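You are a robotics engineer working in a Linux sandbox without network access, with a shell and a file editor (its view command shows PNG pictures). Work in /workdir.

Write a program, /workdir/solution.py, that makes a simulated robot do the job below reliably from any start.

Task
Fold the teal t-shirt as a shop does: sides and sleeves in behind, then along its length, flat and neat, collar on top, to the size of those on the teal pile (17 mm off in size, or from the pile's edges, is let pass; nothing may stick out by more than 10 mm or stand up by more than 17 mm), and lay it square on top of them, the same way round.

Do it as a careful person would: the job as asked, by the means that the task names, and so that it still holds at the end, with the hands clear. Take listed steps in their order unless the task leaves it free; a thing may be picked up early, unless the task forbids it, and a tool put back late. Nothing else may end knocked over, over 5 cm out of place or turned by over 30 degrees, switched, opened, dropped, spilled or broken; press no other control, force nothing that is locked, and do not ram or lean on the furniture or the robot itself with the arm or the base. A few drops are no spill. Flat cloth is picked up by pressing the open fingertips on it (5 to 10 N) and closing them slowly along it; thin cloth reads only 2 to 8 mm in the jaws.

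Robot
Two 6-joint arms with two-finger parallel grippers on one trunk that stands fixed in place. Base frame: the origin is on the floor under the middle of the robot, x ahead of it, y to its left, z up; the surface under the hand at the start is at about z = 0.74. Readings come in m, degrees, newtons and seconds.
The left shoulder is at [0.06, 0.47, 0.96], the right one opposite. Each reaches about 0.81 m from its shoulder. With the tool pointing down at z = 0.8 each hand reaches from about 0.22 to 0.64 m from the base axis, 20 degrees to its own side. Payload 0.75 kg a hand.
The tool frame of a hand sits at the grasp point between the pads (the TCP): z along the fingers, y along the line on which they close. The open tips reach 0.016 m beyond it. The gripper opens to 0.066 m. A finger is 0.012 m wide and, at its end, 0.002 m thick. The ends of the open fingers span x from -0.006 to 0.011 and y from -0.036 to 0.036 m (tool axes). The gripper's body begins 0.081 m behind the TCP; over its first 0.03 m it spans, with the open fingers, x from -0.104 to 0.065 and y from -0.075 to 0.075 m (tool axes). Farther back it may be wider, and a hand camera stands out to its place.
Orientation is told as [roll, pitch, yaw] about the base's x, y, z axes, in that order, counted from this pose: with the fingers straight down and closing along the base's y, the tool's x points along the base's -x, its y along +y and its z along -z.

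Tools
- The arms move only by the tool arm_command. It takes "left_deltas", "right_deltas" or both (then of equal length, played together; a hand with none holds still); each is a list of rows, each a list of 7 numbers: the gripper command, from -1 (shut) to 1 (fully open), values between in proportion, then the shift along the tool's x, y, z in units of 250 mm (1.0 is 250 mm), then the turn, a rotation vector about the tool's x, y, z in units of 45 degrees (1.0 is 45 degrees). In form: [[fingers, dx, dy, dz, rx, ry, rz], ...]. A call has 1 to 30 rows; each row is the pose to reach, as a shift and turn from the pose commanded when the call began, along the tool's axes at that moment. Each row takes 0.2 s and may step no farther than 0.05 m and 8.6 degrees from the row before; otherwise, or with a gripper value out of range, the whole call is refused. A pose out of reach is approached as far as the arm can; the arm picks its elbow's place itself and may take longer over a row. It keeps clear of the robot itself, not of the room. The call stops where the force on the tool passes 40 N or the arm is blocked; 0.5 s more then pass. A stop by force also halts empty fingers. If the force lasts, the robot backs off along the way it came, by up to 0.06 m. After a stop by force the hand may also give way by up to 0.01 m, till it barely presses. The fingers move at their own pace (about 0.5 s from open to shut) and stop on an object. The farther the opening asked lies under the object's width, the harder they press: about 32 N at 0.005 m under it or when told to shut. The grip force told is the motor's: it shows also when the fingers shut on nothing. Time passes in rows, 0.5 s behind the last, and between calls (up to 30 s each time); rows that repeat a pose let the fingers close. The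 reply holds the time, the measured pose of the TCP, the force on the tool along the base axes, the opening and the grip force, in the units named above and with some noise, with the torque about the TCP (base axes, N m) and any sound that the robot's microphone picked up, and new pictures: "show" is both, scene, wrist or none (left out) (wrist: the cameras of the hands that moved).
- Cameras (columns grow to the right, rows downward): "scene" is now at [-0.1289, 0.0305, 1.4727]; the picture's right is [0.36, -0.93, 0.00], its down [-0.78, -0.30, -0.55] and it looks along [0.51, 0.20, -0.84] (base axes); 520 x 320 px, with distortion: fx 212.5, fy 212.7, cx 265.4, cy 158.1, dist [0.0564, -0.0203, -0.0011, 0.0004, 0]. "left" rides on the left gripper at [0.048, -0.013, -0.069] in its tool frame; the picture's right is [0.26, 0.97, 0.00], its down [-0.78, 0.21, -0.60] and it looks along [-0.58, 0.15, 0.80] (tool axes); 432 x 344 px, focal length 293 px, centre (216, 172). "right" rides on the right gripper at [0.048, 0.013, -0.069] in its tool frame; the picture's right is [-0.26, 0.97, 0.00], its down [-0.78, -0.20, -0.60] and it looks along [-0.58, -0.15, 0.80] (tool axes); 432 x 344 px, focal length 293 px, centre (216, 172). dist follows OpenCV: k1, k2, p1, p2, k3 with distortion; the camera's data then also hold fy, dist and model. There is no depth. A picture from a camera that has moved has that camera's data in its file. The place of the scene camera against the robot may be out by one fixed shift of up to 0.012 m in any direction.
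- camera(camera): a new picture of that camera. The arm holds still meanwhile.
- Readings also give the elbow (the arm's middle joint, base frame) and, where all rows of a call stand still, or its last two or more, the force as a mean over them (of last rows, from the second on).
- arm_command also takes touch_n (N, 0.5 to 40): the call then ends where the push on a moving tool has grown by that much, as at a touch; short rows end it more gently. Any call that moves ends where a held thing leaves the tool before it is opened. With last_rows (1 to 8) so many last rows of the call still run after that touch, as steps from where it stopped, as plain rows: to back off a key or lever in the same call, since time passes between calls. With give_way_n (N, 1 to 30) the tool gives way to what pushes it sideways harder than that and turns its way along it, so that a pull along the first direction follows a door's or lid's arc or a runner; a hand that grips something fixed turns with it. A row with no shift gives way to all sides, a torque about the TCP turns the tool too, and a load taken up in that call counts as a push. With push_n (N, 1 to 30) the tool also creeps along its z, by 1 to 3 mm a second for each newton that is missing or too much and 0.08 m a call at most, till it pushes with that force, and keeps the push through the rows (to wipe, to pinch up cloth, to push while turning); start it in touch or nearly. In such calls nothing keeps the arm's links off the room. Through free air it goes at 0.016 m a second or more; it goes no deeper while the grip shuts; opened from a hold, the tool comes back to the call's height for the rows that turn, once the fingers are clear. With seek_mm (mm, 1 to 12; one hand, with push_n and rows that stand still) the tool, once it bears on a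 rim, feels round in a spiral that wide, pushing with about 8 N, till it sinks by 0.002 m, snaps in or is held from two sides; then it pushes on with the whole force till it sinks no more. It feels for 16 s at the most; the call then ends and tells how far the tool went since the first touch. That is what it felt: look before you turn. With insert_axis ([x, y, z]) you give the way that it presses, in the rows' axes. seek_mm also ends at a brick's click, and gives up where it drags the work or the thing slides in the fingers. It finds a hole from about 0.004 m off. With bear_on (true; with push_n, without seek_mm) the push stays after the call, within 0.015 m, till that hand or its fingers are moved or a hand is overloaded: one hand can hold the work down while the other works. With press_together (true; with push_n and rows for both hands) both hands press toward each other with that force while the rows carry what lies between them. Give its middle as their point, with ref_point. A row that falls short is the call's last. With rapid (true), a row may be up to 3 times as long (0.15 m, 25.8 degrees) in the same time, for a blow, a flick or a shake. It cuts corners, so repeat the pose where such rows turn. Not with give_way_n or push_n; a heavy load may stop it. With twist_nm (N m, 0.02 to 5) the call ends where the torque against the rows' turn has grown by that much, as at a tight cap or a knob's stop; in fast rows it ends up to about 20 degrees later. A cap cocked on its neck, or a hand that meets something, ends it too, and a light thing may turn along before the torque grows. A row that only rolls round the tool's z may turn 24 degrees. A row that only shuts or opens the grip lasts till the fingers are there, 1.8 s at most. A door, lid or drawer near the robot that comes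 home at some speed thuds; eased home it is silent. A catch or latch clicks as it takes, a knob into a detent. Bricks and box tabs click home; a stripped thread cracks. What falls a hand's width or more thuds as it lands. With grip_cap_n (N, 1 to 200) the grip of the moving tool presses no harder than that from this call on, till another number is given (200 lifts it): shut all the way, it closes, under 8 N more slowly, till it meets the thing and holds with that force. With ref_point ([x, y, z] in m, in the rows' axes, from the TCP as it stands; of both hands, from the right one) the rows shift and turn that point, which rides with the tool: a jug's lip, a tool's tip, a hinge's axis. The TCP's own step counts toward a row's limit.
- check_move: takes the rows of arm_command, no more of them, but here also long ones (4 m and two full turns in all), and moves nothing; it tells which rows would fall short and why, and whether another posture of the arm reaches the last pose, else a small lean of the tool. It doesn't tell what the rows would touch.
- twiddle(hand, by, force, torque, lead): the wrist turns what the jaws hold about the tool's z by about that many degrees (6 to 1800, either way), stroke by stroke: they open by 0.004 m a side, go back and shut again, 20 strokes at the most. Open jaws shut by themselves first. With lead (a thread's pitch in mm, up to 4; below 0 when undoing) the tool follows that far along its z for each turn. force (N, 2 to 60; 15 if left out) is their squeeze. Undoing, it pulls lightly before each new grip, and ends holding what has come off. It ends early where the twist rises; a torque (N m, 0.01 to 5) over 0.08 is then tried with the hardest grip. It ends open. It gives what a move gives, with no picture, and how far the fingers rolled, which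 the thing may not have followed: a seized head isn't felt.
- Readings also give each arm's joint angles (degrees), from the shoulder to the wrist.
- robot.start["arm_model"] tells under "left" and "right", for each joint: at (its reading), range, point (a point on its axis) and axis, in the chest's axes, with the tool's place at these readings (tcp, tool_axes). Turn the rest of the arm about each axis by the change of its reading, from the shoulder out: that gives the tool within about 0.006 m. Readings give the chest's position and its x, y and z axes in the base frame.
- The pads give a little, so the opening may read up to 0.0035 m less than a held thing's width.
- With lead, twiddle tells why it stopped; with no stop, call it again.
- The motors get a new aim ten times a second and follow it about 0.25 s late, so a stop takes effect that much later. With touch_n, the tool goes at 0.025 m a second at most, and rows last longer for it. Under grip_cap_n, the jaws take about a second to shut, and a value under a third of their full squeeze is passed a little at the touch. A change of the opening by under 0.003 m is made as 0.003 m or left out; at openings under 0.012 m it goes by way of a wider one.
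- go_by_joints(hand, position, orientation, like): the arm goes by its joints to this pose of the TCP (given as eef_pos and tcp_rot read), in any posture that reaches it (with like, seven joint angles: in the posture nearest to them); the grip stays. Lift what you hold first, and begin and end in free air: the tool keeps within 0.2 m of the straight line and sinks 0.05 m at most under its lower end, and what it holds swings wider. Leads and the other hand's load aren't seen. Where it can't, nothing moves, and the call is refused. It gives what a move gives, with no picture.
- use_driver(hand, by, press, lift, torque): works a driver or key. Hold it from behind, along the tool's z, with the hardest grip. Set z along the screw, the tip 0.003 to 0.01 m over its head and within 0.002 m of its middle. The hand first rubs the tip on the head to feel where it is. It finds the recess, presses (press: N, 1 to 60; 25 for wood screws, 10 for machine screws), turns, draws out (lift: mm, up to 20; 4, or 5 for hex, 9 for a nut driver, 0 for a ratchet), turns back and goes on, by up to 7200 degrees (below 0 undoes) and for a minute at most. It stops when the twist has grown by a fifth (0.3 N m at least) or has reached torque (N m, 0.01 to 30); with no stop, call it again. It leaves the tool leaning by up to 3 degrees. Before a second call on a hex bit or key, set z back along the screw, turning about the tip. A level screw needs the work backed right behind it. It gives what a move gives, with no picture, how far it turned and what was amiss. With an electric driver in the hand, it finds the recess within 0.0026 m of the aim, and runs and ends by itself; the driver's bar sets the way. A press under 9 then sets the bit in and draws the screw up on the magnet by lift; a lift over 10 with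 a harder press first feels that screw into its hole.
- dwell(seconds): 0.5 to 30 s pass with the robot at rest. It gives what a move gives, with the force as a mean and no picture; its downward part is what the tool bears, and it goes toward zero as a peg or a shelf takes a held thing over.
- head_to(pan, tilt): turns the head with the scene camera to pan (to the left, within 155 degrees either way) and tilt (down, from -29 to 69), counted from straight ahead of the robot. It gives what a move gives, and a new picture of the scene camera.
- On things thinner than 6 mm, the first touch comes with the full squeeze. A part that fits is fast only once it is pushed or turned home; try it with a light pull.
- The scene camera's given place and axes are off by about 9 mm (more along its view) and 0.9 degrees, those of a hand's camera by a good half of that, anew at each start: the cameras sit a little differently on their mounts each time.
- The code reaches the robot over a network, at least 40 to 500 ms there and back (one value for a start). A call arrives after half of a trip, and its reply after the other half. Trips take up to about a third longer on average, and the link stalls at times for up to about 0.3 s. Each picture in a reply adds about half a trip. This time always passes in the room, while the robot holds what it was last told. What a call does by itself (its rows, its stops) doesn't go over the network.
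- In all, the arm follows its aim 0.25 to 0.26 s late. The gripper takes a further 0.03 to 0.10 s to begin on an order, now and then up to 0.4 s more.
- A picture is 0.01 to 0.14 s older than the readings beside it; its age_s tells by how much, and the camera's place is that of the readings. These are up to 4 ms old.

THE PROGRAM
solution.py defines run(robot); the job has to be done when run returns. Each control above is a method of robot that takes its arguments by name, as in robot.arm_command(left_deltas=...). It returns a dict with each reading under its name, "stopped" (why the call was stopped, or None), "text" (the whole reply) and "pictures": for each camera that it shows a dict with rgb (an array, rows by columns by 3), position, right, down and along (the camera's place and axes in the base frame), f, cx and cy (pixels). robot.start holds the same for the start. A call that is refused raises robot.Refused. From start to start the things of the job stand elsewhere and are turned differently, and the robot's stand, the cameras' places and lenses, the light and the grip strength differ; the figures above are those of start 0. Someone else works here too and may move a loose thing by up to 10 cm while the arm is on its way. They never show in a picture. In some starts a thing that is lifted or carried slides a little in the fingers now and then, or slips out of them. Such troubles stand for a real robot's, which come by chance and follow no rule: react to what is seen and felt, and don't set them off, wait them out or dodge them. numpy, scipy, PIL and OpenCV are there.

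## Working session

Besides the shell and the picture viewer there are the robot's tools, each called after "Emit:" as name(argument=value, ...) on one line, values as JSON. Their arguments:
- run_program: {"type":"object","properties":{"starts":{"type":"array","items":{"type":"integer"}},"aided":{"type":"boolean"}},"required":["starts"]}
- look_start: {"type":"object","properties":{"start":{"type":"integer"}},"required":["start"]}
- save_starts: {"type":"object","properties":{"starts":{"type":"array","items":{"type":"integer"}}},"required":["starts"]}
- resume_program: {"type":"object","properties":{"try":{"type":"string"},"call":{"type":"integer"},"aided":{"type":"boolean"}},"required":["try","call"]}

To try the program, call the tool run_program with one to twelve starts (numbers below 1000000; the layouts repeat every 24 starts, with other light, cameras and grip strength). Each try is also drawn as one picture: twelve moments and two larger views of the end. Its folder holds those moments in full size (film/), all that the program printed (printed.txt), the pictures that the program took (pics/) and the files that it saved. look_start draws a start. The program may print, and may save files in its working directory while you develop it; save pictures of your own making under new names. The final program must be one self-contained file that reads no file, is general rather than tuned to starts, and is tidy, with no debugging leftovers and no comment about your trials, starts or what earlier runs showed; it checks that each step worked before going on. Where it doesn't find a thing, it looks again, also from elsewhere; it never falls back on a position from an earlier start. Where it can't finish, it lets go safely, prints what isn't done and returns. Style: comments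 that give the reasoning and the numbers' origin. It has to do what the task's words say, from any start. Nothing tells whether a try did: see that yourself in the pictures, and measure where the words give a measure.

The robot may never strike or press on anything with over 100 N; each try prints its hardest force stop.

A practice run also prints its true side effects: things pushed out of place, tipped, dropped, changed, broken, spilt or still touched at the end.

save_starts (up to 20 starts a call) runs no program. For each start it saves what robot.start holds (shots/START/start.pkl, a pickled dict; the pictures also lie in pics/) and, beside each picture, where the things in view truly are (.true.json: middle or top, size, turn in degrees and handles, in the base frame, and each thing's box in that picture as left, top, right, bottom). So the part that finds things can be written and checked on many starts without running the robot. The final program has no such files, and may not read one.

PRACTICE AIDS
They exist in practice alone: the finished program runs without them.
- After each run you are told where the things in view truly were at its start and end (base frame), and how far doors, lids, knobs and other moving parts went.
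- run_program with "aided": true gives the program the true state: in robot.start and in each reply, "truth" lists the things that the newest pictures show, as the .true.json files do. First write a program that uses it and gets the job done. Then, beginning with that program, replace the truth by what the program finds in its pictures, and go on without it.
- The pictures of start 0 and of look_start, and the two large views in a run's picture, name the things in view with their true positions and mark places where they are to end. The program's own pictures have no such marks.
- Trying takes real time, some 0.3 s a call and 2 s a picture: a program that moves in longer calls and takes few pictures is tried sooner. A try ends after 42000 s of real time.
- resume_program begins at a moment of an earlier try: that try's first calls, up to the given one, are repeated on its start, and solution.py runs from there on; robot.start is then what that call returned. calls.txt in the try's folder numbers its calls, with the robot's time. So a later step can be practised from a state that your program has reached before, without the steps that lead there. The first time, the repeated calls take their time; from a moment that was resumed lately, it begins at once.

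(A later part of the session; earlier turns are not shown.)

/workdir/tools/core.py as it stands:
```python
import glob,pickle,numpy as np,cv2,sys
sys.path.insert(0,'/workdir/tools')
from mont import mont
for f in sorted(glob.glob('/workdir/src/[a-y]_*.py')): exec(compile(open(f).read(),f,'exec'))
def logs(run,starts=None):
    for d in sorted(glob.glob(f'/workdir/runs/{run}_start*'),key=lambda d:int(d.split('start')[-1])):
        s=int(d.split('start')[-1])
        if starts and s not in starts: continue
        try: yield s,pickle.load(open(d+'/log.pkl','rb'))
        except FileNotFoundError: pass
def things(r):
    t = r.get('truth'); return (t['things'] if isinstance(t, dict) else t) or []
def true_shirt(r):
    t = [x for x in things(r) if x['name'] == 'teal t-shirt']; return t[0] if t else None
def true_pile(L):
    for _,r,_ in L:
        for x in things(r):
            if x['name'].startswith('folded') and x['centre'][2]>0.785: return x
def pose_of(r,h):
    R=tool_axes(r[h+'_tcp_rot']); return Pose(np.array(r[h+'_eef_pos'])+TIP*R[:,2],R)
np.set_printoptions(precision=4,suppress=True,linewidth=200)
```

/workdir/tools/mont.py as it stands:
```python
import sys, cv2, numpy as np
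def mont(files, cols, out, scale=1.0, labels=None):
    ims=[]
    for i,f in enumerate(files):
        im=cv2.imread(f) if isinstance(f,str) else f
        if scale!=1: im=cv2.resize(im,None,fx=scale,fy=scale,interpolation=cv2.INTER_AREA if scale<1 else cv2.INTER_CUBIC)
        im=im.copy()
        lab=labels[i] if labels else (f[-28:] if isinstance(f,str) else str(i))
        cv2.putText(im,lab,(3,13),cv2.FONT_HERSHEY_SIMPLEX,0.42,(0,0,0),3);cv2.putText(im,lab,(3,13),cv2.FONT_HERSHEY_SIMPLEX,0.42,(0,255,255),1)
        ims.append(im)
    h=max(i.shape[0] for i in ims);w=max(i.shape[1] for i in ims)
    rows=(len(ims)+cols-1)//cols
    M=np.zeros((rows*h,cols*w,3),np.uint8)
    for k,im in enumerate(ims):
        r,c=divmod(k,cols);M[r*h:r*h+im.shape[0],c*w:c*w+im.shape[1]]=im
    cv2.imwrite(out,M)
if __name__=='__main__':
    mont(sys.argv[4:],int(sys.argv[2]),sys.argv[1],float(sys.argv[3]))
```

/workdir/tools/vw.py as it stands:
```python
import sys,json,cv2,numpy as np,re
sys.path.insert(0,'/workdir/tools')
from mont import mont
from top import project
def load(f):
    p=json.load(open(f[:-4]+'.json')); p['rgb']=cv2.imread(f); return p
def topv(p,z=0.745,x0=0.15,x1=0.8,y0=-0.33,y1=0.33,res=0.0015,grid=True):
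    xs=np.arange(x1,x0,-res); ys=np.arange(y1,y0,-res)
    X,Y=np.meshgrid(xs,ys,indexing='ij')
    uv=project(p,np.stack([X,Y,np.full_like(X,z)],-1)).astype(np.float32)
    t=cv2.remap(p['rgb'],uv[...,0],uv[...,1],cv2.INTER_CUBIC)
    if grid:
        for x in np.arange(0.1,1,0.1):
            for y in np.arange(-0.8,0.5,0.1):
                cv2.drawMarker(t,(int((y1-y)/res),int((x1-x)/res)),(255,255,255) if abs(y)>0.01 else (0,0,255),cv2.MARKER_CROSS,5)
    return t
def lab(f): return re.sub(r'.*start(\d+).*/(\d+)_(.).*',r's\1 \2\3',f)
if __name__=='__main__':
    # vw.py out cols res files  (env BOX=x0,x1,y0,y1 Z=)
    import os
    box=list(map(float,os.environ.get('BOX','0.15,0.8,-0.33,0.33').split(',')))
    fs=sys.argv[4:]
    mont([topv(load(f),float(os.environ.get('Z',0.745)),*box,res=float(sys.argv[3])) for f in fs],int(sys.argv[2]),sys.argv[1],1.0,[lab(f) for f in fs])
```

```bash
cd /workdir && cat src/b_vision.py && cat src/z_dev.py
```

```text
# ---------------------------------------------------------------- pictures

class View:
    """A picture with its camera, corrected by a turn and a shift in the camera's own axes."""

    def __init__(self, picture, correction=np.zeros(6)):
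        self.picture = picture
        self.rgb = np.asarray(picture['rgb'], np.float32)
        axes = np.column_stack([picture['right'], picture['down'], picture['along']])
        self.eye = np.array(picture['position']) + axes @ correction[3:]
        self.axes = axes @ Rotation.from_rotvec(correction[:3]).as_matrix()

    def pixels(self, points):
        p = self.picture
        local = (points - self.eye) @ self.axes
        depth = np.maximum(local[..., 2], 1e-3)
        x, y = np.clip(local[..., 0] / depth, -2, 2), np.clip(local[..., 1] / depth, -2, 2)
        k1, k2, p1, p2, k3 = p.get('dist', (0, 0, 0, 0, 0))
        r2 = x * x + y * y
        radial = np.maximum(1 + r2 * (k1 + r2 * (k2 + r2 * k3)), 0.8)
        u = x * radial + 2 * p1 * x * y + p2 * (r2 + 2 * x * x)
        v = y * radial + 2 * p2 * x * y + p1 * (r2 + 2 * y * y)
        return np.stack([u * p['f'] + p['cx'], v * p.get('fy', p['f']) + p['cy']], -1)

    def colours(self, grid, height):
        """The picture laid out on a grid of (x, y) places at this height; black where it ends."""
        points = np.concatenate([grid, np.full(grid.shape[:2] + (1,), TABLE + height)], -1)
        at = self.pixels(points).astype(np.float32)
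        return cv2.remap(self.rgb, at[..., 0], at[..., 1], cv2.INTER_LINEAR)

    def patches(self, grid, height, without=None):
        """The outlines of the teal patches on a grid, as (x, y) points, largest first.

        What the solid with the corners `without` covers in the picture is left out.
        """
        cell = grid[1, 0, 0] - grid[0, 0, 0]
        teal = tealness(self.colours(grid, height))
        if without is not None:
            rays = without - self.eye
            cover = self.eye[:2] + rays[:, :2] * ((TABLE + height - self.eye[2]) / rays[:, 2:])
            cells = np.round((cover - grid[0, 0]) / cell).astype(np.int32)[:, ::-1]
            cv2.fillConvexPoly(teal, cv2.convexHull(np.ascontiguousarray(cells)), -1.0)
        sure = cv2.morphologyEx((teal > 0.07).astype(np.uint8), cv2.MORPH_OPEN, np.ones((3, 3)))
        # The edge lies half way from wood to cloth; the grey robot does too, so only next to sure cloth.
        mask = (cv2.dilate(sure, np.ones((5, 5))) > 0) & (teal > -0.03)
        contours, _ = cv2.findContours(mask.astype(np.uint8), cv2.RETR_EXTERNAL, cv2.CHAIN_APPROX_NONE)
        contours = sorted(contours, key=cv2.contourArea, reverse=True)
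        return [grid[c[:, 0, 1], c[:, 0, 0]] for c in contours if cv2.contourArea(c) * cell ** 2 > 1e-4]


def grid_round(centre, reach, cell):
    """Places (x, y) in rows and columns, out to reach on each side of centre."""
    xs, ys = (np.arange(c - r, c + r, cell) for c, r in zip(centre, np.broadcast_to(reach, 2)))
    return np.stack(np.meshgrid(xs, ys, indexing='ij'), -1)


def tealness(rgb):
    """About +0.2 on the cloth, -0.25 on wood and 0 on the robot, in light and in shadow."""
    return (np.minimum(rgb[..., 1], rgb[..., 2]) - rgb[..., 0]) / (rgb.sum(-1) + 10)


def area(outline):
    return cv2.contourArea(cv2.convexHull(outline.astype(np.float32)))


def farthest(points, way, band=0.002):
    """The middle of the points that lie farthest along a direction."""
    along = points @ way
    return points[along >= along.max() - band].mean(0)


def edge(outline, outward, middle, reach):
    """A point on the outline's straight edge and its normal, from the stretch within reach of middle."""
    along = left_of(outward)
    places = (outline - middle) @ along
    rim = [farthest(outline[near], outward, 0.001) for near in
           (np.abs(places - place) < 0.003 for place in np.arange(-reach, reach, 0.005)) if near.any()]
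    if len(rim) < 8:
        raise Trouble('an edge of the shirt is not in view')
    x, y = ((np.array(rim) - middle) @ np.column_stack([along, outward])).T
    slope, offset = siegelslopes(y, x)          # by medians first, so a hand before the edge does no harm
    close = np.abs(y - offset - slope * x) <= max(0.005, np.median(np.abs(y - offset - slope * x)))
    slope, offset = np.polyfit(x[close], y[close], 1)
    return middle + offset * outward, unit(outward - slope * along)


def white_hills(view, outline, height):
    """The places (4 mm2 each) of each print of white hills, 55 cm2 in size, that lies within an outline."""
    grid = grid_round((outline.min(0) + outline.max(0)) / 2, np.ptp(outline, axis=0) / 2 + 0.05, 0.002)
    inside = np.zeros(grid.shape[:2], np.uint8)
    cells = np.round((outline - grid[0, 0]) / 0.002).astype(np.int32)[:, ::-1]
    cv2.fillConvexPoly(inside, cv2.convexHull(np.ascontiguousarray(cells)), 1)
    rgb = view.colours(grid, height)
    # In blue light the white is twice as bright as the cloth, the wood and the print's yellow.
    cloth, white = np.percentile(rgb[inside > 0, 2], (50, 97))
    _, labels = cv2.connectedComponents((rgb[..., 2] > (cloth + white) / 2).astype(np.uint8))
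    sizes = np.bincount(labels[inside > 0])
    found = [grid[(labels == label) & (tealness(rgb) < 0.09)] for label in np.flatnonzero(sizes > 600) if label]
    return [hills for hills in found if 800 < len(hills) < 2000]


def visible_tip(pose):
    """The last 5 mm of the fingers are too thin for the scene camera; their middle lies at tool x = 2.5 mm."""
    return pose.tip + pose.axes @ np.array([0.0025, 0.0, -0.005])


def fingertip_pixel(view, empty, pose):
    """Where the shut fingers end in a scene picture, or None; empty is that picture without the hands."""
    expected, behind = view.pixels(np.array([visible_tip(pose), pose.tip - 0.03 * pose.axes[:, 2]]))
    pointing = unit(expected - behind)
    offsets = np.stack(np.meshgrid(*[np.arange(-16, 16, 0.2)] * 2), -1)
    at = (expected + offsets).astype(np.float32)
    now, before = (cv2.remap(v.rgb, at[..., 0], at[..., 1], cv2.INTER_LINEAR) for v in (view, empty))
    if np.mean(tealness(before) < -0.05) < 0.9:
        return None
    ratio = now[..., 0] / (before[..., 0] + 1)
    # Half way from the wood's brightness to the black fingers'.
    dark = ratio < (np.percentile(ratio, 75) + np.percentile(ratio, 3)) / 2
    count, labels, stats, _ = cv2.connectedComponentsWithStats(dark.astype(np.uint8))
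    if count < 2 or np.percentile(ratio, 3) > 0.55:
        return None
    end = farthest(offsets[labels == 1 + np.argmax(stats[1:, cv2.CC_STAT_AREA])], pointing, 0.8)
    return expected + end if np.abs(end).max() < 13 else None


def scene_correction(picture, tips, pixels):
    """The camera's turn and shift that bring the fingertips to their pixels.

    The residuals are weighed by what is stated of them: the arms read to about a pixel, and the
    camera is off by about 0.9 degrees and, with its fixed shift, by about 12 mm.
    """
    spread = np.array([math.radians(0.7)] * 3 + [0.009] * 3)

    def residuals(scaled):
        return np.append(View(picture, scaled * spread).pixels(tips) - pixels, scaled)
    return least_squares(residuals, np.zeros(6), loss='soft_l1', f_scale=2.0).x * spread


def wrist_correction(pictures, pose):
    """The hand camera's shift across its view that puts the shut fingertips at their peak in its pictures."""
    # The fingers ride with the camera, so they alone are dark in every picture.
    bright = cv2.GaussianBlur(np.max([np.asarray(p['rgb'], np.float32).max(-1) for p in pictures], 0), (0, 0), 1.0)
    view = View(pictures[-1])
    peak = pose.tip + 0.0085 * pose.axes[:, 0]      # the corner of the fingers' end that faces the camera
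    expected = view.pixels(peak)
    u, v = np.round(expected).astype(int)
    window = bright[v - 60:v + 70, u - 70:u + 70].astype(np.uint8)
    dark = cv2.threshold(window, 0, 1, cv2.THRESH_BINARY_INV | cv2.THRESH_OTSU)[1]
    _, labels, stats, _ = cv2.connectedComponentsWithStats(dark)
    rows, columns = np.nonzero(labels == 1 + np.argmax(stats[1:, cv2.CC_STAT_AREA]))
    found = farthest(np.column_stack([columns + u - 70, rows + v - 60]), np.array([0, -1]), 2)
    depth = (peak - view.eye) @ view.axes[:, 2]
    return np.array([0, 0, 0, *((expected - found) * depth / view.picture['f']), 0])


# ======================= development harness (not part of the final program)
import inspect, pickle, time, os
LOGF = open('log.txt', 'w')
def say(*a): print(*[np.round(x, 4).tolist() if isinstance(x, np.ndarray) else x for x in a], file=LOGF, flush=True)
def things(r):
    t = r.get('truth'); return (t['things'] if isinstance(t, dict) else t) or []
def true_shirt(r):
    t = [x for x in things(r) if x['name'] == 'teal t-shirt']; return t[0] if t else None
def variant(batch):
    for k in range(100):
        try: os.close(os.open(f'/tmp/variant_{batch}_{k}', os.O_CREAT | os.O_EXCL)); return k
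        except FileExistsError: pass
class Tap:
    def __init__(s, robot):
        s.r = robot; s.start = robot.start; s.Refused = robot.Refused; s.t0 = time.time(); s.log = [('start', dict(robot.start), None)]; s.notes = []
    def __getattr__(s, name):
        def call(**kw):
            f = inspect.currentframe().f_back; names = []; arms = None
            while f and f.f_code.co_name not in ('run', 'core_run'):
                if f.f_code.co_name == 'move': arms = f.f_locals.get('self'); rows = f.f_locals['rows']; last = f.f_locals['last']
                elif not f.f_code.co_name.startswith(('<', 'wrapped')): names.append(f.f_code.co_name)
                f = f.f_back
            r = getattr(s.r, name)(**kw)
            hs = [h for h in HANDS if h + '_deltas' in kw]
            tag = '.'.join(names[::-1]) + ('!' if 'push_n' in kw else '') + ' ' + ('both' if len(hs) == 2 else hs[0] if hs else name)
            s.log.append((tag, dict(r), {h: tuple(rows[h][last]) for h in hs} if arms else None))
            say(f"[{len(s.log)-1}] {tag} t={r.get('time_s')} real={time.time()-s.t0:.0f}", r.get('stopped') or '', [l for l in r['text'].split('\n') if 'reach' in l or 'sound' in l] or '')
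            for h in hs:
                R = tool_axes(r[h + '_tcp_rot']); tip = np.array(r[h + '_eef_pos']) + TIP * R[:, 2]
                m = min(slack(h, p.tip, p.axes) for p in rows[h][1:])
                say('    ', h, 'tip', tip, r[h + '_tcp_rot'], 'err', np.round(1000 * (tip - rows[h][last].tip)).astype(int), 'F', r[h + '_contact_force'], 'gap', r[h + '_finger_gap'], f'!!slack {m:.3f}' if m < -0.002 else '', f"!!j7 {r[h+'_joint angles'][6]}" if abs(r[h+'_joint angles'][6])>168 else '')
            t = true_shirt(r)
            if t: say('     shirt', t['own_corners'], t['neck'], t['top_z'])
            return r
        return call
    def save(s): pickle.dump(s.log, open('log.pkl', 'wb'))

import glob
def resumed(robot,run):
    for d in glob.glob(f'/workdir/runs/{run}_start*'):
        if f"t={robot.start['time_s']} " not in open(d+'/log.txt').read(): continue
        for i,(t,r,c) in enumerate(pickle.load(open(d+'/log.pkl','rb'))):
            if r['time_s']==robot.start['time_s'] and np.allclose(r['left_eef_pos'],robot.start['left_eef_pos'],atol=0.0006) and np.allclose(r['right_eef_pos'],robot.start['right_eef_pos'],atol=0.0006):
                j=Job(robot); j.correction,p=pickle.load(open(d+'/state.pkl','rb')); j.pile=Frame(*p)
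                pickle.dump((j.correction,tuple(j.pile)),open('state.pkl','wb'))
                if c: j.arms.aim.update({h:Pose(*p) for h,p in c.items()})
                j.arms.reading=r
                return j,int(d.split('start')[-1]),t
def tell(j,tag=''):
    r=j.arms.reading; T=true_shirt(r); p=[x for x in things(r) if x['name'].startswith('fold') and x['centre'][2]>0.785]
    if T and p:
        f=Frame(np.array(p[0]['centre'][:2]),direction(p[0]['yaw']+90)); c=np.array(T['corners'])
        say('TELL',tag,p[0]['centre'],p[0]['yaw'],np.round(1000*np.c_[f.of(c),c[:,2]-0.802]).astype(int).tolist(),T['top_z'])
def slabs(j,tag):
    S=sorted([x for x in things(j.arms.reading) if x['name'].startswith('fold')],key=lambda x:-x['centre'][2])
    say('SLABS',tag,[(x['centre'][0],x['centre'][1],x['yaw']+90) for x in S])
def _spy(name):
    f=getattr(Job,name)
    def wrapped(self,*a,**k):
        r=f(self,*a,**k); say('  >',name,*[x for x in a if isinstance(x,str)],*([a[1].place] if name=='corner_close_up' else []),'->',short(r)); return r
    setattr(Job,name,wrapped)
def short(r):
    if isinstance(r,Frame): return f"F({r.origin[0]:.3f},{r.origin[1]:.3f},{heading(r.along):.1f})"
    if isinstance(r,tuple): return ' '.join(short(x) for x in r)
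    return str(np.round(r,4)) if isinstance(r,(float,np.ndarray)) else str(r)
for n in ('corner_close_up','rectangle','body_frame','folded'): _spy(n)
def run(robot):
    t=Tap(robot)
    try: job(t)
    except Trouble as e: say('TROUBLE',e); print('TROUBLE',e)
    finally: t.save()
```

```bash
cd /workdir && sed -n 1,420p src/c_job.py
```

```text
# ---------------------------------------------------------------- the job

PILE_WIDTH, PILE_LENGTH, PILE_HEIGHT = 0.189, 0.229, 0.062
HALF_BODY, SHIRT_LENGTH = 0.1625, 0.44

# A corner to pinch: where the scene camera sees it, the direction in which it is the outermost bit,
# the way from it to the middle of the grip, the direction of the outer finger, how the hand stands,
# the height of its outline, the most that the jaws may read, and whether it is a rounded right angle.
Corner = namedtuple('Corner', 'place outward inset outer yaw pitch roll opening height thickest rounded',
                    defaults=[0.0, 0.0, 0.04, 0.004, 0.02, False])


class Frame(namedtuple('Frame', 'origin along')):
    """A level frame; `across` points to the left of `along`."""

    @property
    def across(self):
        return left_of(self.along)

    def at(self, along, across):
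        return self.origin + along * self.along + across * self.across

    def of(self, points):
        return (np.asarray(points)[..., :2] - self.origin) @ np.column_stack([self.along, self.across])

    def turn_to(self, other):
        return wrap(heading(other.along) - heading(self.along))

    def toward(self, other, share):
        return Frame(self.origin + (other.origin - self.origin) * share,
                     direction(heading(self.along) + self.turn_to(other) * share))


# Where both hands reach the pile's near edge, and also a folded shirt that lies beyond it.
BENCH = Frame(np.array([0.345, 0.0]), direction(0))


def print_frame(hills):
    """The frame of a folded shirt, toward its collar, by its print.

    On the pile's shirts the hills lie 50 mm behind the middle. They taper toward the collar, and
    their long axis is 1.9 degrees off the shirt's width.
    """
    middle = hills.mean(0)
    up = np.linalg.svd(hills - middle, full_matrices=False)[2][1]
    along = direction(heading(up * np.sign(np.sum(((hills - middle) @ up) ** 3))) + 1.9)
    return Frame(middle + 0.05 * along, along)


def pile_corners(pile, margin=0.0):
    return np.array([pile.at(a * (PILE_LENGTH / 2 + margin), b * (PILE_WIDTH / 2 + margin)) for a in (-1, 1) for b in (-1, 1)])


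class Job:
    def __init__(self, robot):
        self.robot = robot
        self.arms = Arms(robot)
        self.correction = {camera: np.zeros(6) for camera in ('scene', *HANDS)}
        self.pile = self.home = None
        self.laid = None        # once the shirt lies on the pile: the pile's frame within that of the shirt's print

    # ---- looking

    def view(self, camera):
        return View(self.arms.reading['pictures'][camera], self.correction[camera])

    def look_down(self, place, height):
        """The right hand's view from 0.38 m straight above; the hand is turned round, as its camera looks ahead."""
        axes = pitched(bearing('right', place) - 150, -37)
        camera = axes @ np.array([0.048, 0.013, -0.069 - TIP])
        station = {'right': Pose(over(place, height + 0.38) - camera, axes, OPEN)}
        self.arms.move(station, station, show='wrist')
        return self.view('right')

    def stand_back(self, *before, hands=HANDS):
        """Takes the hands up and aside, where they hide neither the shirt nor the pile."""
        aside = {h: Pose(np.array([0.3, 0.45 * SIDE[h], 1.12]), pitched(-20 * SIDE[h], 25), OPEN) for h in hands}
        if self.arms.move(*before, aside, show='scene'):
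            return
        for hand in hands:
            self.arms.free(hand, aside[hand])
        self.arms.move(aside, show='scene')

    def shirt(self, height=0.005):
        """The shirt's outline in the newest scene picture."""
        pile = np.array([over(corner, z) for corner in pile_corners(self.pile, 0.02) for z in (0, PILE_HEIGHT)])
        patches = self.view('scene').patches(grid_round((0.56, -0.2), (0.36, 0.65), 0.002), height, pile)
        if not patches or area(patches[0]) < 0.008:
            raise Trouble('the shirt is not in view')
        return patches[0]

    def calibrate(self):
        """Finds how the cameras sit, by showing them the shut fingertips at places all over the table."""
        self.stand_back()
        self.arms.reading = self.robot.head_to(pan=-15, tilt=47)
        empty = self.view('scene')
        tips, pixels, close_ups = [], [], {hand: [] for hand in HANDS}
        for places in (((0.27, 0.22), (0.27, -0.15)), ((0.42, 0.2), (0.45, -0.2)), ((0.58, 0.15), (0.6, -0.2)),
                       ((0.55, 0.03), (0.66, -0.42)), ((0.27, 0.05), (0.6, -0.6))):
            station = {h: reaching(h, over(place, 0.12), pitched(-70 * SIDE[h], 30), gap=0.0)
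                       for h, place in zip(HANDS, places)}
            self.arms.move(station, station, show='both')
            for hand in HANDS:
                close_ups[hand].append(self.arms.reading['pictures'][hand])
                pixel = fingertip_pixel(self.view('scene'), empty, self.arms.pose(hand))
                if pixel is not None:
                    tips.append(visible_tip(self.arms.pose(hand)))
                    pixels.append(pixel)
        if tips:
            self.correction['scene'] = scene_correction(empty.picture, np.array(tips), np.array(pixels))
        for hand in HANDS:
            self.correction[hand] = wrist_correction(close_ups[hand], self.arms.pose(hand))
        self.stand_back()

    def folded(self, height, near=None):
        """The frame of the folded shirt nearest to a place, or else of the one that is best centred on its print."""
        view = self.view('scene')
        found = [(print_frame(hills), outline.mean(0) if near is None else near)
                 for outline in view.patches(grid_round((0.5, -0.2), (0.36, 0.65), 0.002), height) if area(outline) > 0.015
                 for hills in white_hills(view, outline, height)]
        found = [(np.linalg.norm(frame.origin - place), frame) for frame, place in found]
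        if not found or min(found)[0] > 0.15:
            raise Trouble('no folded shirt with its print on top is in view')
        return min(found)[1]

    def find_pile(self, near=None):
        if self.laid is None:
            self.pile = self.folded(PILE_HEIGHT - 0.003, near)
        else:
            top = self.folded(PILE_HEIGHT + 0.018, near)
            self.pile = Frame(top.at(*self.laid.origin), direction(heading(top.along) + heading(self.laid.along)))

    # ---- gripping

    def grip_axes(self, hand, corner, place, roll):
        return leaned(level(hand, over(place, 0.002), corner.yaw, abs(corner.pitch)), corner.outer, roll)

    def corner_close_up(self, hand, corner):
        """The corner as the hand's own camera sees it, or None."""
        window = 0.05 if corner.rounded else 0.035
        patches = self.view(hand).patches(grid_round(corner.place, 0.07, 0.001), corner.height)
        if corner.rounded:
            inside = tuple(corner.place - 0.03 * corner.outward)
            patches = sorted(patches, key=lambda p: cv2.pointPolygonTest(p.astype(np.float32), inside, True))[-1:]
        near = [p[np.linalg.norm(p - corner.place, axis=1) < window] for p in patches]
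        if not any(len(p) for p in near):
            return None
        near = np.concatenate(near)
        if corner.rounded:
            sides = [direction(heading(corner.outward) + turn) for turn in (-45, 45)]
            found = sum((near @ side).max() * side for side in sides)
        else:
            found = farthest(near, corner.outward)
        return found if np.linalg.norm(found - corner.place) < window - 0.004 else None

    def pinch(self, corners, hover=0.035, via=()):
        """Pinches corners off the table, {hand: Corner}; a hand that misses aims anew."""
        arms = self.arms
        corners = dict(corners)
        for attempt, extra_roll in enumerate((0, 4, -3, 7)):
            axes = {h: self.grip_axes(h, c, c.place + c.inset, c.roll + extra_roll) for h, c in corners.items()}

            def above(height, gap=None):
                return {h: Pose(over(c.place + c.inset, height), axes[h], gap) for h, c in corners.items()}
            arms.move(*([*via, above(hover + 0.04, OPEN)] if attempt == 0 else []), above(hover + 0.007, OPEN), show='wrist')
            for hand, corner in corners.items():
                found = self.corner_close_up(hand, corner)
                if found is None:
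                    raise Trouble('a corner is not where it was seen')
                corners[hand] = corner._replace(place=found)
            # The soft joints trail their aim by millimetres: take that out on the way down, twice.
            for height in (0.024, 0.011):
                station = {}
                for hand, corner in corners.items():
                    trail = arms.tip(hand) - arms.aim[hand].tip
                    lead = axes[hand][:2, 2] * 0.008
                    station[hand] = Pose(over(corner.place + corner.inset - lead, height) - 0.9 * trail, axes[hand], corner.opening)
                arms.move(station, show='wrist' if height < 0.02 else 'none')
            # Press, then close along the table; a hair's shift in each row keeps it to its 0.2 s.
            closing = [{h: Pose(p.tip + 0.0006 * (i % 2 == 0) * p.axes[:, 0], p.axes, share * p.gap) for h, p in station.items()}
                       for i, share in enumerate((0.6, 0.2, 0, 0, 0))]
            arms.move(*[station] * 3, *closing, push_n=min(5 + 2 * attempt, 8), show='both')
            for hand, corner in list(corners.items()):
                if not arms.holds(hand):
                    corners[hand] = corner._replace(inset=corner.inset - 0.003 * corner.outer)
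                elif arms.reading[hand + '_finger_gap'] > corner.thickest and attempt < 2:
                    corners[hand] = corner._replace(inset=corner.inset + 0.004 * corner.outer)
                else:
                    del corners[hand]
            if not corners:
                return
            arms.move({h: Pose(arms.aim[h].tip + 0.012 * UP, arms.aim[h].axes, 0.02) for h in corners})
        raise Trouble('the cloth does not come into the fingers')

    def carry(self, *stations, **options):
        """Moves with cloth in the hands and checks that it is still there."""
        done = self.arms.move(*stations, **options)
        if not all(self.arms.holds(hand) for hand in stations[0]):
            raise Trouble('the cloth slipped out of the fingers')
        if not done:
            raise Trouble('a move was cut short')

    def let_go(self, sweep=np.zeros(2), hands=HANDS):
        """Opens a little, brushes the pinched end flat in the direction of sweep, and stands back."""
        held = {hand: self.arms.aim[hand] for hand in hands}
        self.stand_back(*({h: reaching(h, p.tip + np.append(sweep * share, rise), p.axes, gap=gap) for h, p in held.items()}
                          for share, rise, gap in ((0, 0.001, 0.012), (0.5, 0.002, 0.025), (1, 0.004, None),
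                                                   (1, 0.07, None), (1, 0.14, None))), hands=hands)

    # ---- the steps

    def spread(self, ways=(140, -100)):
        """Lifts the heap by its outermost bits, shakes it out and draws it onto the table."""
        heap = self.shirt(0.01)
        corners = {}
        for hand, outward in zip(HANDS, map(direction, ways)):
            place = farthest(heap, outward)
            inward = unit(heap.mean(0) - place)
            yaw = bearing(hand, place)
            corners[hand] = Corner(place, outward, 0.018 * inward, -inward, yaw, pitch=14, opening=0.055)
        self.pinch(corners, hover=0.06)

        def apart(x, half, height, pitch, yaw=50, y=0.0, turn=0):
            return {h: reaching(h, over((x, y) + SIDE[h] * half * direction(90 + turn), height),
                                pitched(turn - SIDE[h] * yaw, pitch)) for h in HANDS}
        off = {h: Pose(self.arms.tip(h) + [0, 0.01 * SIDE[h], 0.09], self.arms.aim[h].axes) for h in HANDS}
        self.carry(off, apart(0.458, 0.18, 0.42, 50), apart(0.458, 0.216, 0.42, 50))
        shakes = [apart(0.458, 0.206, 0.5, 50), apart(0.458, 0.186, 0.36, 50)] * 2
        self.carry(*shakes, apart(0.458, 0.206, 0.42, 50), apart(0.458, 0.216, 0.42, 50), step=0.149, turn=25, rapid=True)
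        self.carry(apart(0.635, 0.214, 0.33, 58, 35, 0.012, -12), apart(0.393, 0.218, 0.055, 20, 50, 0.063, -12),
                   apart(0.315, 0.219, 0.017, 15, 50, 0.08, -12))
        self.let_go()

    def lay_crosswise(self):
        """Hangs the shirt by one side's cuff and hem corner and draws it face down across the table."""
        outline = self.shirt()
        hem_left, hem_right = farthest(outline, direction(28)), farthest(outline, direction(-52))
        if abs(np.linalg.norm(hem_left - hem_right) - 2 * HALF_BODY) > 0.03:
            raise Trouble('the shirt did not come open')
        leftward = unit(hem_left - hem_right)
        ahead = -left_of(leftward)
        outward = unit(farthest(outline, -leftward) - (hem_right - 0.22 * ahead + 0.05 * leftward))
        cuff = farthest(outline, outward)
        self.pinch({'left': Corner(cuff, outward, -P['cuff'] * outward, outward, bearing('left', cuff), pitch=14,
                                   opening=0.034, thickest=0.0045),
                    'right': Corner(hem_right, unit(ahead - leftward), 0.007 * leftward - 0.014 * ahead, -leftward, 20)},
                   via=[{'left': reaching('left', over((0.30, 0.0), 0.16), pitched(-60), 15),
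                         'right': reaching('right', over((0.52, -0.2), 0.16), pitched(25), 15)}])

        def hanging(x, height, lean=0, hem_ahead=0.0, hem_lower=0.083, twist=0, span=P['span']):
            half = math.sqrt(span ** 2 - hem_lower ** 2) / 2
            return {'left': reaching('left', over((x, 0.01 + half), height), pitched(twist - 75), lean),
                    'right': reaching('right', over((x + hem_ahead, 0.01 - half), height - hem_lower), pitched(-60), lean)}
        off = {h: Pose(self.arms.tip(h) + 0.055 * UP, self.arms.aim[h].axes) for h in HANDS}
        rising = {'left': reaching('left', over((0.31, 0.03), 0.24), pitched(-66), 25),
                  'right': reaching('right', over((0.56, -0.14), 0.18), pitched(0), 25)}
        self.carry(off, rising, hanging(0.46, 0.40, 25, 0.03), hanging(0.50, 0.52, 45), step=0.045, show='scene')
        # A twist of the cuff lets the shoulders swing open where they still lie over the back.
        self.carry(hanging(0.50, 0.52, 45, twist=80), hanging(0.50, 0.52, 45), show='scene')
        self.carry(hanging(0.70, 0.51, 60), hanging(0.70, 0.47, 60), step=0.04, show='scene')
        self.carry(hanging(0.48, 0.33, 25, 0.015, 0.08, span=P['span2']), hanging(0.25, 0.19, 0, 0.025, 0.072, span=0.32), step=0.04, show='scene')

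    def fold_near_side(self):
        """Lays the side that still hangs from the hands over onto the shirt's back."""
        middle = (self.arms.tip('left') + self.arms.tip('right'))[:2] / 2
        point, normal = edge(self.shirt(), np.array([1.0, 0.0]), middle + [0.22, -0.06], 0.08)
        frame = Frame(point - HALF_BODY * normal, -left_of(normal))
        along = frame.of(middle)[0]
        fold, cuff, hem = 0.097, 0.225, 0.142

        def sides(at_cuff, at_hem):
            return {'left': reaching('left', over(frame.at(along - 0.1575, at_cuff[0]), at_cuff[1]), pitched(-90)),
                    'right': reaching('right', over(frame.at(along + 0.1575, at_hem[0]), at_hem[1]), pitched(-80))}
        self.carry(sides((-fold - 0.02, cuff - fold), (-fold - 0.005, hem - fold + 0.005)),
                   sides((-fold + 0.04, 0.8 * (cuff - fold)), (-fold + 0.015, hem - fold)),
                   sides((cuff - 2 * fold, 0.016), (hem - 2 * fold, 0.014)), step=0.03, show='both')
        self.let_go(0.012 * frame.across)

    def press(self, stations, push, step):
        """Presses the fingertips on the shirt and slides them through the stations; the table is slippery."""
        def raised(station):
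            return {h: reaching(h, p.tip + 0.09 * UP, p.axes, gap=p.gap) for h, p in station.items()}
        done = (self.arms.move(raised(stations[0]), stations[0])
                and self.arms.move(*[stations[0]] * 9, *stations[1:], stations[-1], step=step, push_n=push, show='both'))
        self.stand_back(raised({h: self.arms.aim[h] for h in stations[0]}), hands=tuple(stations[0]))
        return done

    def body_frame(self, outline):
        """The frame of the crosswise shirt, from its far side seam, with the origin at the collar; and its length."""
        hem = farthest(outline, direction(-45))
        point, normal = edge(outline, np.array([1.0, 0.0]), hem + [0, 0.11], 0.09)
        frame = Frame(point - HALF_BODY * normal, -left_of(normal))
        ends = frame.of(outline)[:, 0]
        return Frame(frame.at(ends.min(), 0), frame.along), np.ptp(ends)

    def smooth(self):
        """Pulls out the pleat that hanging leaves at the armpit, and brings the far sleeve within reach."""
        frame, length = self.body_frame(self.shirt())
        goal = Frame(np.array([0.335, 0.14]), direction(P['psi']))

        def pressed(frame, length):
            return {'left': Pose(over(frame.at(0.055, 0.01), 0.014), pitched(-50), 0.0),
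                    'right': Pose(over(frame.at(length - 0.06, 0.01), 0.014), pitched(50), 0.0)}
        self.press([pressed(frame, length), pressed(goal, SHIRT_LENGTH + P['pull'])], 6, 0.015)

    def near_fold_frame(self):
        outline = self.shirt()
        middle = (outline.min(0) + outline.max(0)) / 2
        point, normal = edge(outline, np.array([-1.0, 0.0]), middle, 0.18)
        return outline, Frame(point - normal * PILE_WIDTH / 2, left_of(normal))

    def fold_far_side(self):
        """Folds the far side and its sleeve in, so that a strip as wide as the pile is left."""
        outline, frame = self.near_fold_frame()
        along, across = frame.along, frame.across
        to_cuff, to_hem = unit(across - 0.35 * along), unit(across + along)
        hem_part = outline[frame.of(outline)[:, 0] > 0.1]
        yaw = heading(along)
        self.pinch({'left': Corner(farthest(outline, to_cuff), to_cuff, 0.012 * along - 0.016 * across, across, yaw + 22, roll=2),
                    'right': Corner(farthest(hem_part, to_hem), to_hem, -0.007 * across - 0.014 * along, across, yaw, roll=2)})
        _, frame = self.near_fold_frame()
        (cuff_along, cuff), (hem_along, hem) = (frame.of(self.arms.tip(hand)) for hand in HANDS)
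        # The strip tapers a little, so that its hem half will lie hidden under its collar half.
        cuff_end, hem_fold = 2 * P['fold'] - cuff, P['hemfold']
        hem_end = 2 * hem_fold - hem

        def sides(at_cuff, at_hem, twist, lean):
            return {'left': reaching('left', over(frame.at(cuff_along, at_cuff[0]), at_cuff[1]),
                                     leaned(pitched(yaw + twist), -across, lean)),
                    'right': reaching('right', over(frame.at(hem_along, at_hem[0]), at_hem[1]), leaned(pitched(yaw), -across, lean))}
        self.carry(sides((cuff - 0.04, 0.05), (hem - 0.012, 0.035), 15, 0), sides((hem_fold, 0.08), (hem_fold + 0.005, 0.072), 0, 0),
                   sides((cuff_end + 0.05, 0.06), (hem_end + 0.025, 0.058), -10, P['flean'] / 2),
                   sides((cuff_end, 0.022), (hem_end, 0.018), -15, P['flean']), step=0.03, show='both')
        self.let_go(-0.012 * frame.across)

    def rectangle(self, along, reach, height=0.006):
        """The folded shirt's frame, length and width; along is roughly its long direction."""
        outline = self.shirt(height)
        middle = outline.mean(0)
        (left, left_normal), (right, right_normal) = (edge(outline, side * left_of(along), middle, reach) for side in (1, -1))
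        frame = Frame((left + right) / 2, -left_of(unit(left_normal - right_normal)))
        ends = frame.of(outline)[:, 0]
        return (Frame(frame.at((ends.min() + ends.max()) / 2, 0), frame.along), np.ptp(ends),
                (left - right) @ frame.across)

    def fold_length(self):
        """Lays the collar end over, a little beyond the hem."""
        frame, length, width = self.rectangle(direction(P['psi']), 0.17)
        outline = self.shirt()
        yaw = heading(frame.along)
        pitch = {'left': 0, 'right': -18}       # the hands' bodies have to clear each other
        corners = {}
        for hand in HANDS:
            outward = unit(SIDE[hand] * frame.across - frame.along)
            corners[hand] = Corner(farthest(outline, outward), outward, 0.006 * frame.along - 0.02 * SIDE[hand] * frame.across,
                                   -frame.along, yaw + 90 * SIDE[hand], pitch=pitch[hand], roll=4)
        # They turn while they are still well apart.
        self.pinch(corners, via=[{h: Pose(over(c.place + [0, 0.1 * SIDE[h]], 0.16), pitched(c.yaw, c.pitch)) for h, c in corners.items()}])
        grips = {hand: frame.of(self.arms.tip(hand)) for hand in HANDS}
        start = np.mean([grip[0] for grip in grips.values()])

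        def collar(along, height, lean=0):
            return {h: reaching(h, over(frame.at(along + grips[h][0] - start, grips[h][1]), height),
                                leaned(pitched(yaw + 90 * SIDE[h], pitch[h]), frame.along, lean)) for h in HANDS}
        self.carry(collar(start, 0.08), collar(start - P['back'], 0.24), step=0.035, show='both')
        hem = edge(self.shirt(), frame.along, frame.at(0.0, 0), 0.05)[0]
        end = frame.of(hem)[0] + P['beyond']
        say('HEM', hem, frame.of(hem), start)
        self.carry(collar(end - 0.22, 0.23), collar(end - 0.09, 0.11, 4), collar(end, 0.025, 8), step=0.035, show='both')
        self.let_go(0.025 * frame.along)
        return Frame(frame.at(end - 0.1, 0), frame.along)

    def slide(self, way, height, push, hands=HANDS, behind=0.0, skew=0, part=0.012):
        """Presses shut fingers on a thing and slides it through the frames of way.

        Two hands stand side by side, this far behind its middle and askew by this angle. They lean
        apart, so pressing brings their tips together; parting them by as much keeps cloth taut.
        """
        frames = [a.toward(b, share) for a, b in zip(way, way[1:]) for share in np.arange(0, 1, 0.2)] + [way[-1]]
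        pair = len(hands) - 1
        stations = []
        for i, frame in enumerate(frames):
            yaw, half = heading(frame.along) + skew, 0.065 + part * min(1, i / 2)
            stations.append({h: reaching(h, over(frame.at(-behind, 0) + pair * SIDE[h] * half * direction(yaw + 90), height),
                                         pitched(yaw), 18 * pair, 0.0) for h in hands})
        return self.press(stations, push, 0.03)

    def make_room(self):
        """Slides the pile aside where it stands in the way of the hem."""
        overlap = pile_corners(self.pile)[:, 1].max() + 0.36
        if overlap > 0:
            goal = Frame(self.pile.origin - [0, overlap + 0.015], self.pile.along)
            self.slide([self.pile, goal], PILE_HEIGHT + 0.012, 10, ('right',))
            self.find_pile(goal.origin)

    def package(self, near):
        frame = self.folded(0.018, near)
        return Frame(frame.at(-0.015, 0), frame.along)

    def stage(self, near):
        """Turns the folded shirt's crease toward the robot and slides it out beyond the bench."""
        turned, goal = (Frame(BENCH.at(ahead, 0), BENCH.along) for ahead in (0.135, 0.275))
        self.slide([self.package(near), turned], 0.03, 4, behind=0.01, skew=40)
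        self.slide([self.package(turned.origin), goal], 0.03, 4, behind=0.05, part=0.006)

    def fetch_pile(self):
        """Slides the pile onto the bench."""
        self.find_pile(self.pile.origin)
        way = [Frame(np.array(place), self.pile.along) for place in ((0.365, -0.28), (0.36, -0.165))]
        self.slide([self.pile, *way], PILE_HEIGHT + 0.012, 10, ('right',))
        self.find_pile(way[-1].origin)
        self.slide([self.pile, Frame(BENCH.at(0, -0.12), BENCH.along), BENCH], PILE_HEIGHT + 0.012, 6)
        self.find_pile(BENCH.origin)

    def tow_onto_pile(self):
        """Takes the folded shirt by both ends of its crease and tows it onto the pile."""
        arms, pile = self.arms, self.pile
        shirt = self.package(BENCH.at(0.275, 0))
        say('SHIRT', short(shirt), 'PILE', short(self.pile))
```

```bash
cd /workdir && sed -n 420,502p src/c_job.py && cat tools/dry.py && cat tools/pics.py
```

```text
        say('SHIRT', short(shirt), 'PILE', short(self.pile))

        def crease_ends(frame, height):
            return {h: Corner(frame.at(-0.115, 0.09 * SIDE[h]), unit(SIDE[h] * frame.across - frame.along),
                              P['bite'] * frame.along - 0.02 * SIDE[h] * frame.across, -frame.along,
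                              heading(frame.along) + 90 * SIDE[h], pitch=-14, roll=2, opening=0.045, height=height, rounded=True)
                    for h in HANDS}

        def holding(frame, half, height, lean=0):
            return {h: reaching(h, over(frame.at(0, half * SIDE[h]), height),
                                leaned(pitched(heading(frame.along) + (90 - lean / 2) * SIDE[h], -14), -frame.along, lean)) for h in HANDS}
        # The pile's corners are looked at from where the hands will let go, so the arms' own errors cancel.
        edge_ = Frame(pile.at(-0.11, 0), pile.along)
        arms.move(holding(edge_, 0.12, 0.22), *[holding(edge_, 0.065, 0.125)] * 2, show='wrist')
        ends = [self.corner_close_up(hand, corner) for hand, corner in crease_ends(pile, 0.052).items()]
        if any(end is None for end in ends):
            raise Trouble('the pile is not where it was seen')
        goal = Frame((ends[0] + ends[1]) / 2, pile.along)
        corners = crease_ends(shirt, 0.015)
        self.pinch(corners, hover=0.075, via=[holding(Frame(shirt.at(-0.12, 0), shirt.along), 0.075, 0.14)])
        left, right = (arms.tip(hand)[:2] for hand in HANDS)
        start, half = Frame((left + right) / 2, -left_of(unit(left - right))), np.linalg.norm(left - right) / 2

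        def at(along, height, lean=0):
            return holding(Frame(goal.at(along, 0), goal.along), half, height, lean)
        self.carry(holding(start, half, 0.07), at(0.255, 0.13), at(0.19, P['high'], 10), step=0.025, show='both')
        tell(self, 'edge')
        self.carry(at(0.09, P['high'], 15), step=0.025, show='both')
        tell(self, 'mid')
        self.carry(at(0.03, 0.12, P['lean']), at(P['end'], 0.085, P['lean']), step=0.02, show='both')
        tell(self, 'down')
        self.let_go(-0.012 * goal.along)
        top = self.folded(PILE_HEIGHT + 0.018, pile.origin)
        self.laid = Frame(top.of(pile.origin), direction(top.turn_to(pile)))

    def shove(self, hand, goal):
        """Pushes the pile's lowest shirt toward goal with both open fingertips; False if no side can be reached.

        Pressing on top would slide the folded shirt off; pushed from below, it rides along.
        """
        pile = self.pile
        way = goal.origin - pile.origin
        side = max((-90, 0, 90), key=lambda side: way @ direction(heading(pile.toward(goal, 0.5).along) + side))
        depth, breadth = (PILE_WIDTH / 2, PILE_LENGTH / 2) if side else (PILE_LENGTH / 2, PILE_WIDTH / 2)
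        ahead = way @ direction(heading(pile.toward(goal, 0.5).along) + side)
        if ahead < 0.008:
            return False
        # It follows the fingers up to 25 degrees askew and round a bend of 0.13 m radius.
        stroke = min(ahead, 0.25)
        turn = np.clip(pile.turn_to(goal) * stroke / ahead, *np.degrees([-stroke / 0.13, stroke / 0.13]))
        push = Frame(pile.origin, direction(heading(pile.along) + side + turn / 2))
        skew = np.clip(push.of(goal.origin)[1] / ahead, -0.47, 0.47)
        end = Frame(push.at(stroke, skew * stroke), direction(heading(pile.along) + turn))
        # The line of the push has to pass the middle by the bend's curvature times (0.1 m) squared.
        offset = np.clip(-depth * skew - 0.01 * math.radians(turn) / stroke, 0.045 - breadth, breadth - 0.045)

        def station(share, clear=0.0, height=0.012):
            frame = pile.toward(end, share)
            yaw = heading(frame.along) + side
            return {hand: Pose(over(Frame(frame.origin, direction(yaw)).at(-depth - clear, offset), height), pitched(yaw, 24), OPEN)}
        for pose in (station(0, 0.04, 0.15)[hand], station(0, 0.04)[hand], station(1)[hand]):
            if (slack(hand, pose.tip, pose.axes) < 0 or abs(twist(hand, pose)) > 165
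                    or np.linalg.norm((pose.tip - SHOULDER[hand])[:2]) < 0.22):
                say('NO WAY', side, pose.tip, slack(hand, pose.tip, pose.axes), twist(hand, pose))
                return False
        done = (self.arms.move(station(0, 0.04, 0.15), station(0, 0.04, 0.02))
                and self.arms.move(*map(station, (0, 0.25, 0.5, 0.75, 1, 1)), step=0.02, turn=5))
        last = self.arms.aim[hand]
        back = np.append(-0.03 * direction(heading(end.along) + side), 0.005)
        self.stand_back(*({hand: last._replace(tip=last.tip + back + rise * UP)} for rise in (0, 0.15)), hands=(hand,))
        self.find_pile(end.origin)
        say('SHOVE', side, short(end), short(self.pile))
        return done

    def return_pile(self):
        """Pushes the pile back to its place; the left hand brings it to where the right one gets behind it."""
        if self.pile.origin[1] > -0.1:
            self.shove('left', Frame(self.pile.origin * [1, 0] + [0, -0.195], self.pile.along))
        for _ in range(6):
            if np.linalg.norm(self.home.origin - self.pile.origin) < 0.012 or not self.shove('right', self.home):
                break
        if np.linalg.norm(self.home.origin - self.pile.origin) > 0.04 or abs(self.pile.turn_to(self.home)) > 25:
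            raise Trouble('the pile is not back in its place')
# dry run of the later steps with made-up perception; flags joint limits and hand-hand clearance
import sys; sys.path.insert(0,'tools')
exec(open('tools/core.py').read())
import inspect,re,os
exec(re.match(r'P=.*',open(f'exp/{sys.argv[1]}.py').read()).group(0))
say=lambda *a:None; tell=say; short=str
if len(sys.argv)>2:
  for s,L in logs('043',[0]):
    for t,r,c in L[-3:]+L[5:7]:
        for h in HANDS: p=pose_of(r,h); print(np.round(posture(h,p.tip,p.axes),2),r[h+'_joint angles'])
def cloud(p):
    pts=[(x,y,z) for x in (-0.104,-0.05,0,0.065) for y in (-0.075,0,0.075) for z in (-0.081,-0.111) if not (abs(y)>0 and x<-0.06)]+[(0.065,0,-0.056)]+[(0,0,z) for z in (-0.15,-0.2)]
    return p.tip-TIP*p.axes[:,2]+np.array(pts)@p.axes.T
def inside(q,p):
    l=(q-(p.tip-TIP*p.axes[:,2]))@p.axes
    d=np.maximum(np.maximum(np.array([-0.05,-0.075,-0.2])-l,l-np.array([0.065,0.075,-0.081])),0); return np.linalg.norm(d,axis=1).min()
class Mock:
    def __init__(s):
        s.start=dict(pickle.load(open('shots/0/start.pkl','rb'))); s.r=dict(s.start); s.worst={}
    def arm_command(s,show=None,**kw):
        f=inspect.currentframe().f_back; rows=f.f_locals['rows']; first,last=f.f_locals['first'],f.f_locals['last']; names=[]
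        while f.f_back: names.append(f.f_code.co_name); f=f.f_back
        tag='.'.join(n for n in names[::-1] if n not in('move','go'))
        w=s.worst.setdefault(tag,dict(slack=1,j7=0,bend=180,gap=1,near=1,low=1))
        now={h:pose_of(s.r,h) for h in HANDS}
        for i in range(first+1,last+1):
            for h in rows:
                p=rows[h][i]; now[h]=p; sp,d,b,t=posture(h,p.tip,p.axes)
                w['slack']=min(w['slack'],slack(h,p.tip,p.axes)); w['j7']=max(w['j7'],abs(t)); w['bend']=min(w['bend'],b)
                w['near']=min(w['near'],np.linalg.norm((p.tip-SHOULDER[h])[:2])); w['low']=min(w['low'],cloud(p)[:,2].min()-TABLE)
            g=min(inside(cloud(now['left']),now['right']),inside(cloud(now['right']),now['left'])); w['gap']=min(w['gap'],g)
            if os.environ.get('V') and re.search(os.environ['V'],tag) and s.v and i%2==0: print(tag[-14:],*[f"{h[0]} {np.round(now[h].tip,3)} z{np.round(now[h].axes[:2,2],2)} {np.round(posture(h,now[h].tip,now[h].axes)[2:])}" for h in HANDS],round(g,3))
        for h in rows:
            p=rows[h][last]; s.r[h+'_eef_pos']=p.tip-TIP*p.axes[:,2]; s.r[h+'_tcp_rot']=Rotation.from_matrix(p.axes@np.diag([-1.,1,-1])).as_euler('xyz',degrees=True)
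            s.r[h+'_finger_gap']=max(p.gap,0.003)
        s.r.update(stopped=None,text=''); return dict(s.r)
def poly(f,pts):
    pts=np.array([f.at(*p) for p in pts]); return np.concatenate([np.linspace(a,b,int(np.linalg.norm(a-b)/0.002)+1) for a,b in zip(pts,np.roll(pts,-1,0))])
def go(home,psi,dy=0):
    j=Job(M); j.pile=j.home=home; j.stand_back(); j.corner_close_up=lambda h,c:c.place
    f=Frame(np.array([0.335,0.13+dy]),direction(psi))
    out=[poly(f,[(0,0.05),(0.03,0.16),(0.095,0.245),(0.17,0.2),(0.15,0.1625),(0.44,0.1625),(0.44,-0.095),(0.02,-0.095),(0,-0.05)])]
    j.shirt=lambda *a:out[0]
    st={'pile':home,'pkg':None}
    def slide(way,height,*a,**k):
        st['pile' if height>0.05 else 'pkg']=way[-1]; return Job.slide(j,way,height,*a,**k)
    j.slide=slide
    def folded(height,near=None):
        if height<0.03: return Frame(st['pkg'].at(0.015,0),st['pkg'].along)
        fr=inspect.currentframe().f_back.f_back
        if 'end' in fr.f_locals and fr.f_code.co_name=='shove': st['pile']=fr.f_locals['end']
        return st['pile']
    j.folded=folded
    j.make_room(); j.fold_far_side()
    out[0]=poly(f,[(0,0.05),(0.02,0.09),(0.44,0.075),(0.44,-0.095),(0.02,-0.095),(0,-0.05)])
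    carry=j.carry
    def c2(*a,**k):
        carry(*a,**k); out[0]=poly(f,[(0.05,0.09),(0.24-P['back'],0.075),(0.24-P['back'],-0.095),(0.05,-0.095)])
    j.carry=c2; st['pkg']=j.fold_length(); j.carry=carry
    j.stage(st['pkg'].origin); j.fetch_pile(); j.tow_onto_pile()
    try: j.return_pile()
    except Trouble as e: print(e)
    return st
M=Mock()
H=[(0.45,-0.39,-4),(0.5,-0.49,-1),(0.357,-0.59,-27),(0.54,-0.53,12),(0.473,-0.405,33),(0.427,-0.647,-22),(0.325,-0.515,20),(0.545,-0.595,-29),(0.4,-0.423,-29),(0.579,-0.627,-22),(0.392,-0.64,13),(0.354,-0.384,8),(0.58,-0.38,-33),(0.32,-0.38,-33),(0.58,-0.65,33)]
for i,(x,y,h) in enumerate(H):
    M.v=i==int(os.environ.get('I',1)); st=go(Frame(np.array([x,y]),direction(h)),P['psi']+(-5,0,5)[i%3],(-0.01,0.005)[i%2]); print((x,y,h),np.round(1000*(st['pile'].origin-[x,y])),round(heading(st['pile'].along)-h),end=' | ')
print('\npkg')
for t,w in M.worst.items(): print(f'{t:50s}',{k:round(float(v),3) for k,v in w.items()})
# pics.py out cols scale run cam tagregex[:k] [starts]   -> montage of pictures in log.pkl; cam 'top' = rectified scene
import sys,pickle,re,glob,os,cv2,numpy as np
sys.path.insert(0,'/workdir/tools')
from mont import mont
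from vw import topv
out,cols,scale,run=sys.argv[1],int(sys.argv[2]),float(sys.argv[3]),sys.argv[4]
specs=sys.argv[5].split(',')
ds=sorted(glob.glob(f'/workdir/runs/{run}_start*'),key=lambda d:int(d.split('start')[-1]))
if len(sys.argv)>6: ds=[f'/workdir/runs/{run}_start{s}' for s in sys.argv[6].split(',')]
box=list(map(float,os.environ.get('BOX','0.18,0.72,-0.29,0.29').split(',')))
crop=os.environ.get('CROP')
ims=[];labs=[]
for d in ds:
    try: L=pickle.load(open(d+'/log.pkl','rb'))
    except Exception as e: continue
    v=open(d+'/log.txt').readline().split()[1:2]
    for sp in specs:
        cam,tag,*k=sp.split(':')
        c={'top':'scene','s':'scene','l':'left','r':'right','tl':'left','tr':'right'}[cam]
        hits=[(t,r['pictures'][c]) for t,r,_ in L if re.search(tag,t) and c in (r.get('pictures') or {})]
        if k:
            try: hits=[hits[int(k[0])]]
            except IndexError: hits=[]
        if not hits and len(specs)>1 and ims: ims.append(np.zeros_like(ims[-1])); labs.append('')
        for t,p in hits:
            p=dict(p); p['rgb']=np.ascontiguousarray(p['rgb'][...,::-1])
            if cam[0]=='t': im=topv(p,float(os.environ.get('Z',0.745)),*box,res=0.002/scale)
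            else:
                im=p['rgb']
                if crop: x0,y0,x1,y1=map(int,crop.split(',')); im=im[y0:y1,x0:x1]
                im=cv2.resize(im,None,fx=scale,fy=scale,interpolation=cv2.INTER_AREA if scale<1 else cv2.INTER_CUBIC)
            ims.append(im); labs.append(f"s{d.split('start')[-1]} v{''.join(v)} {t}")
mont(ims,cols,out,1.0,labs)
```

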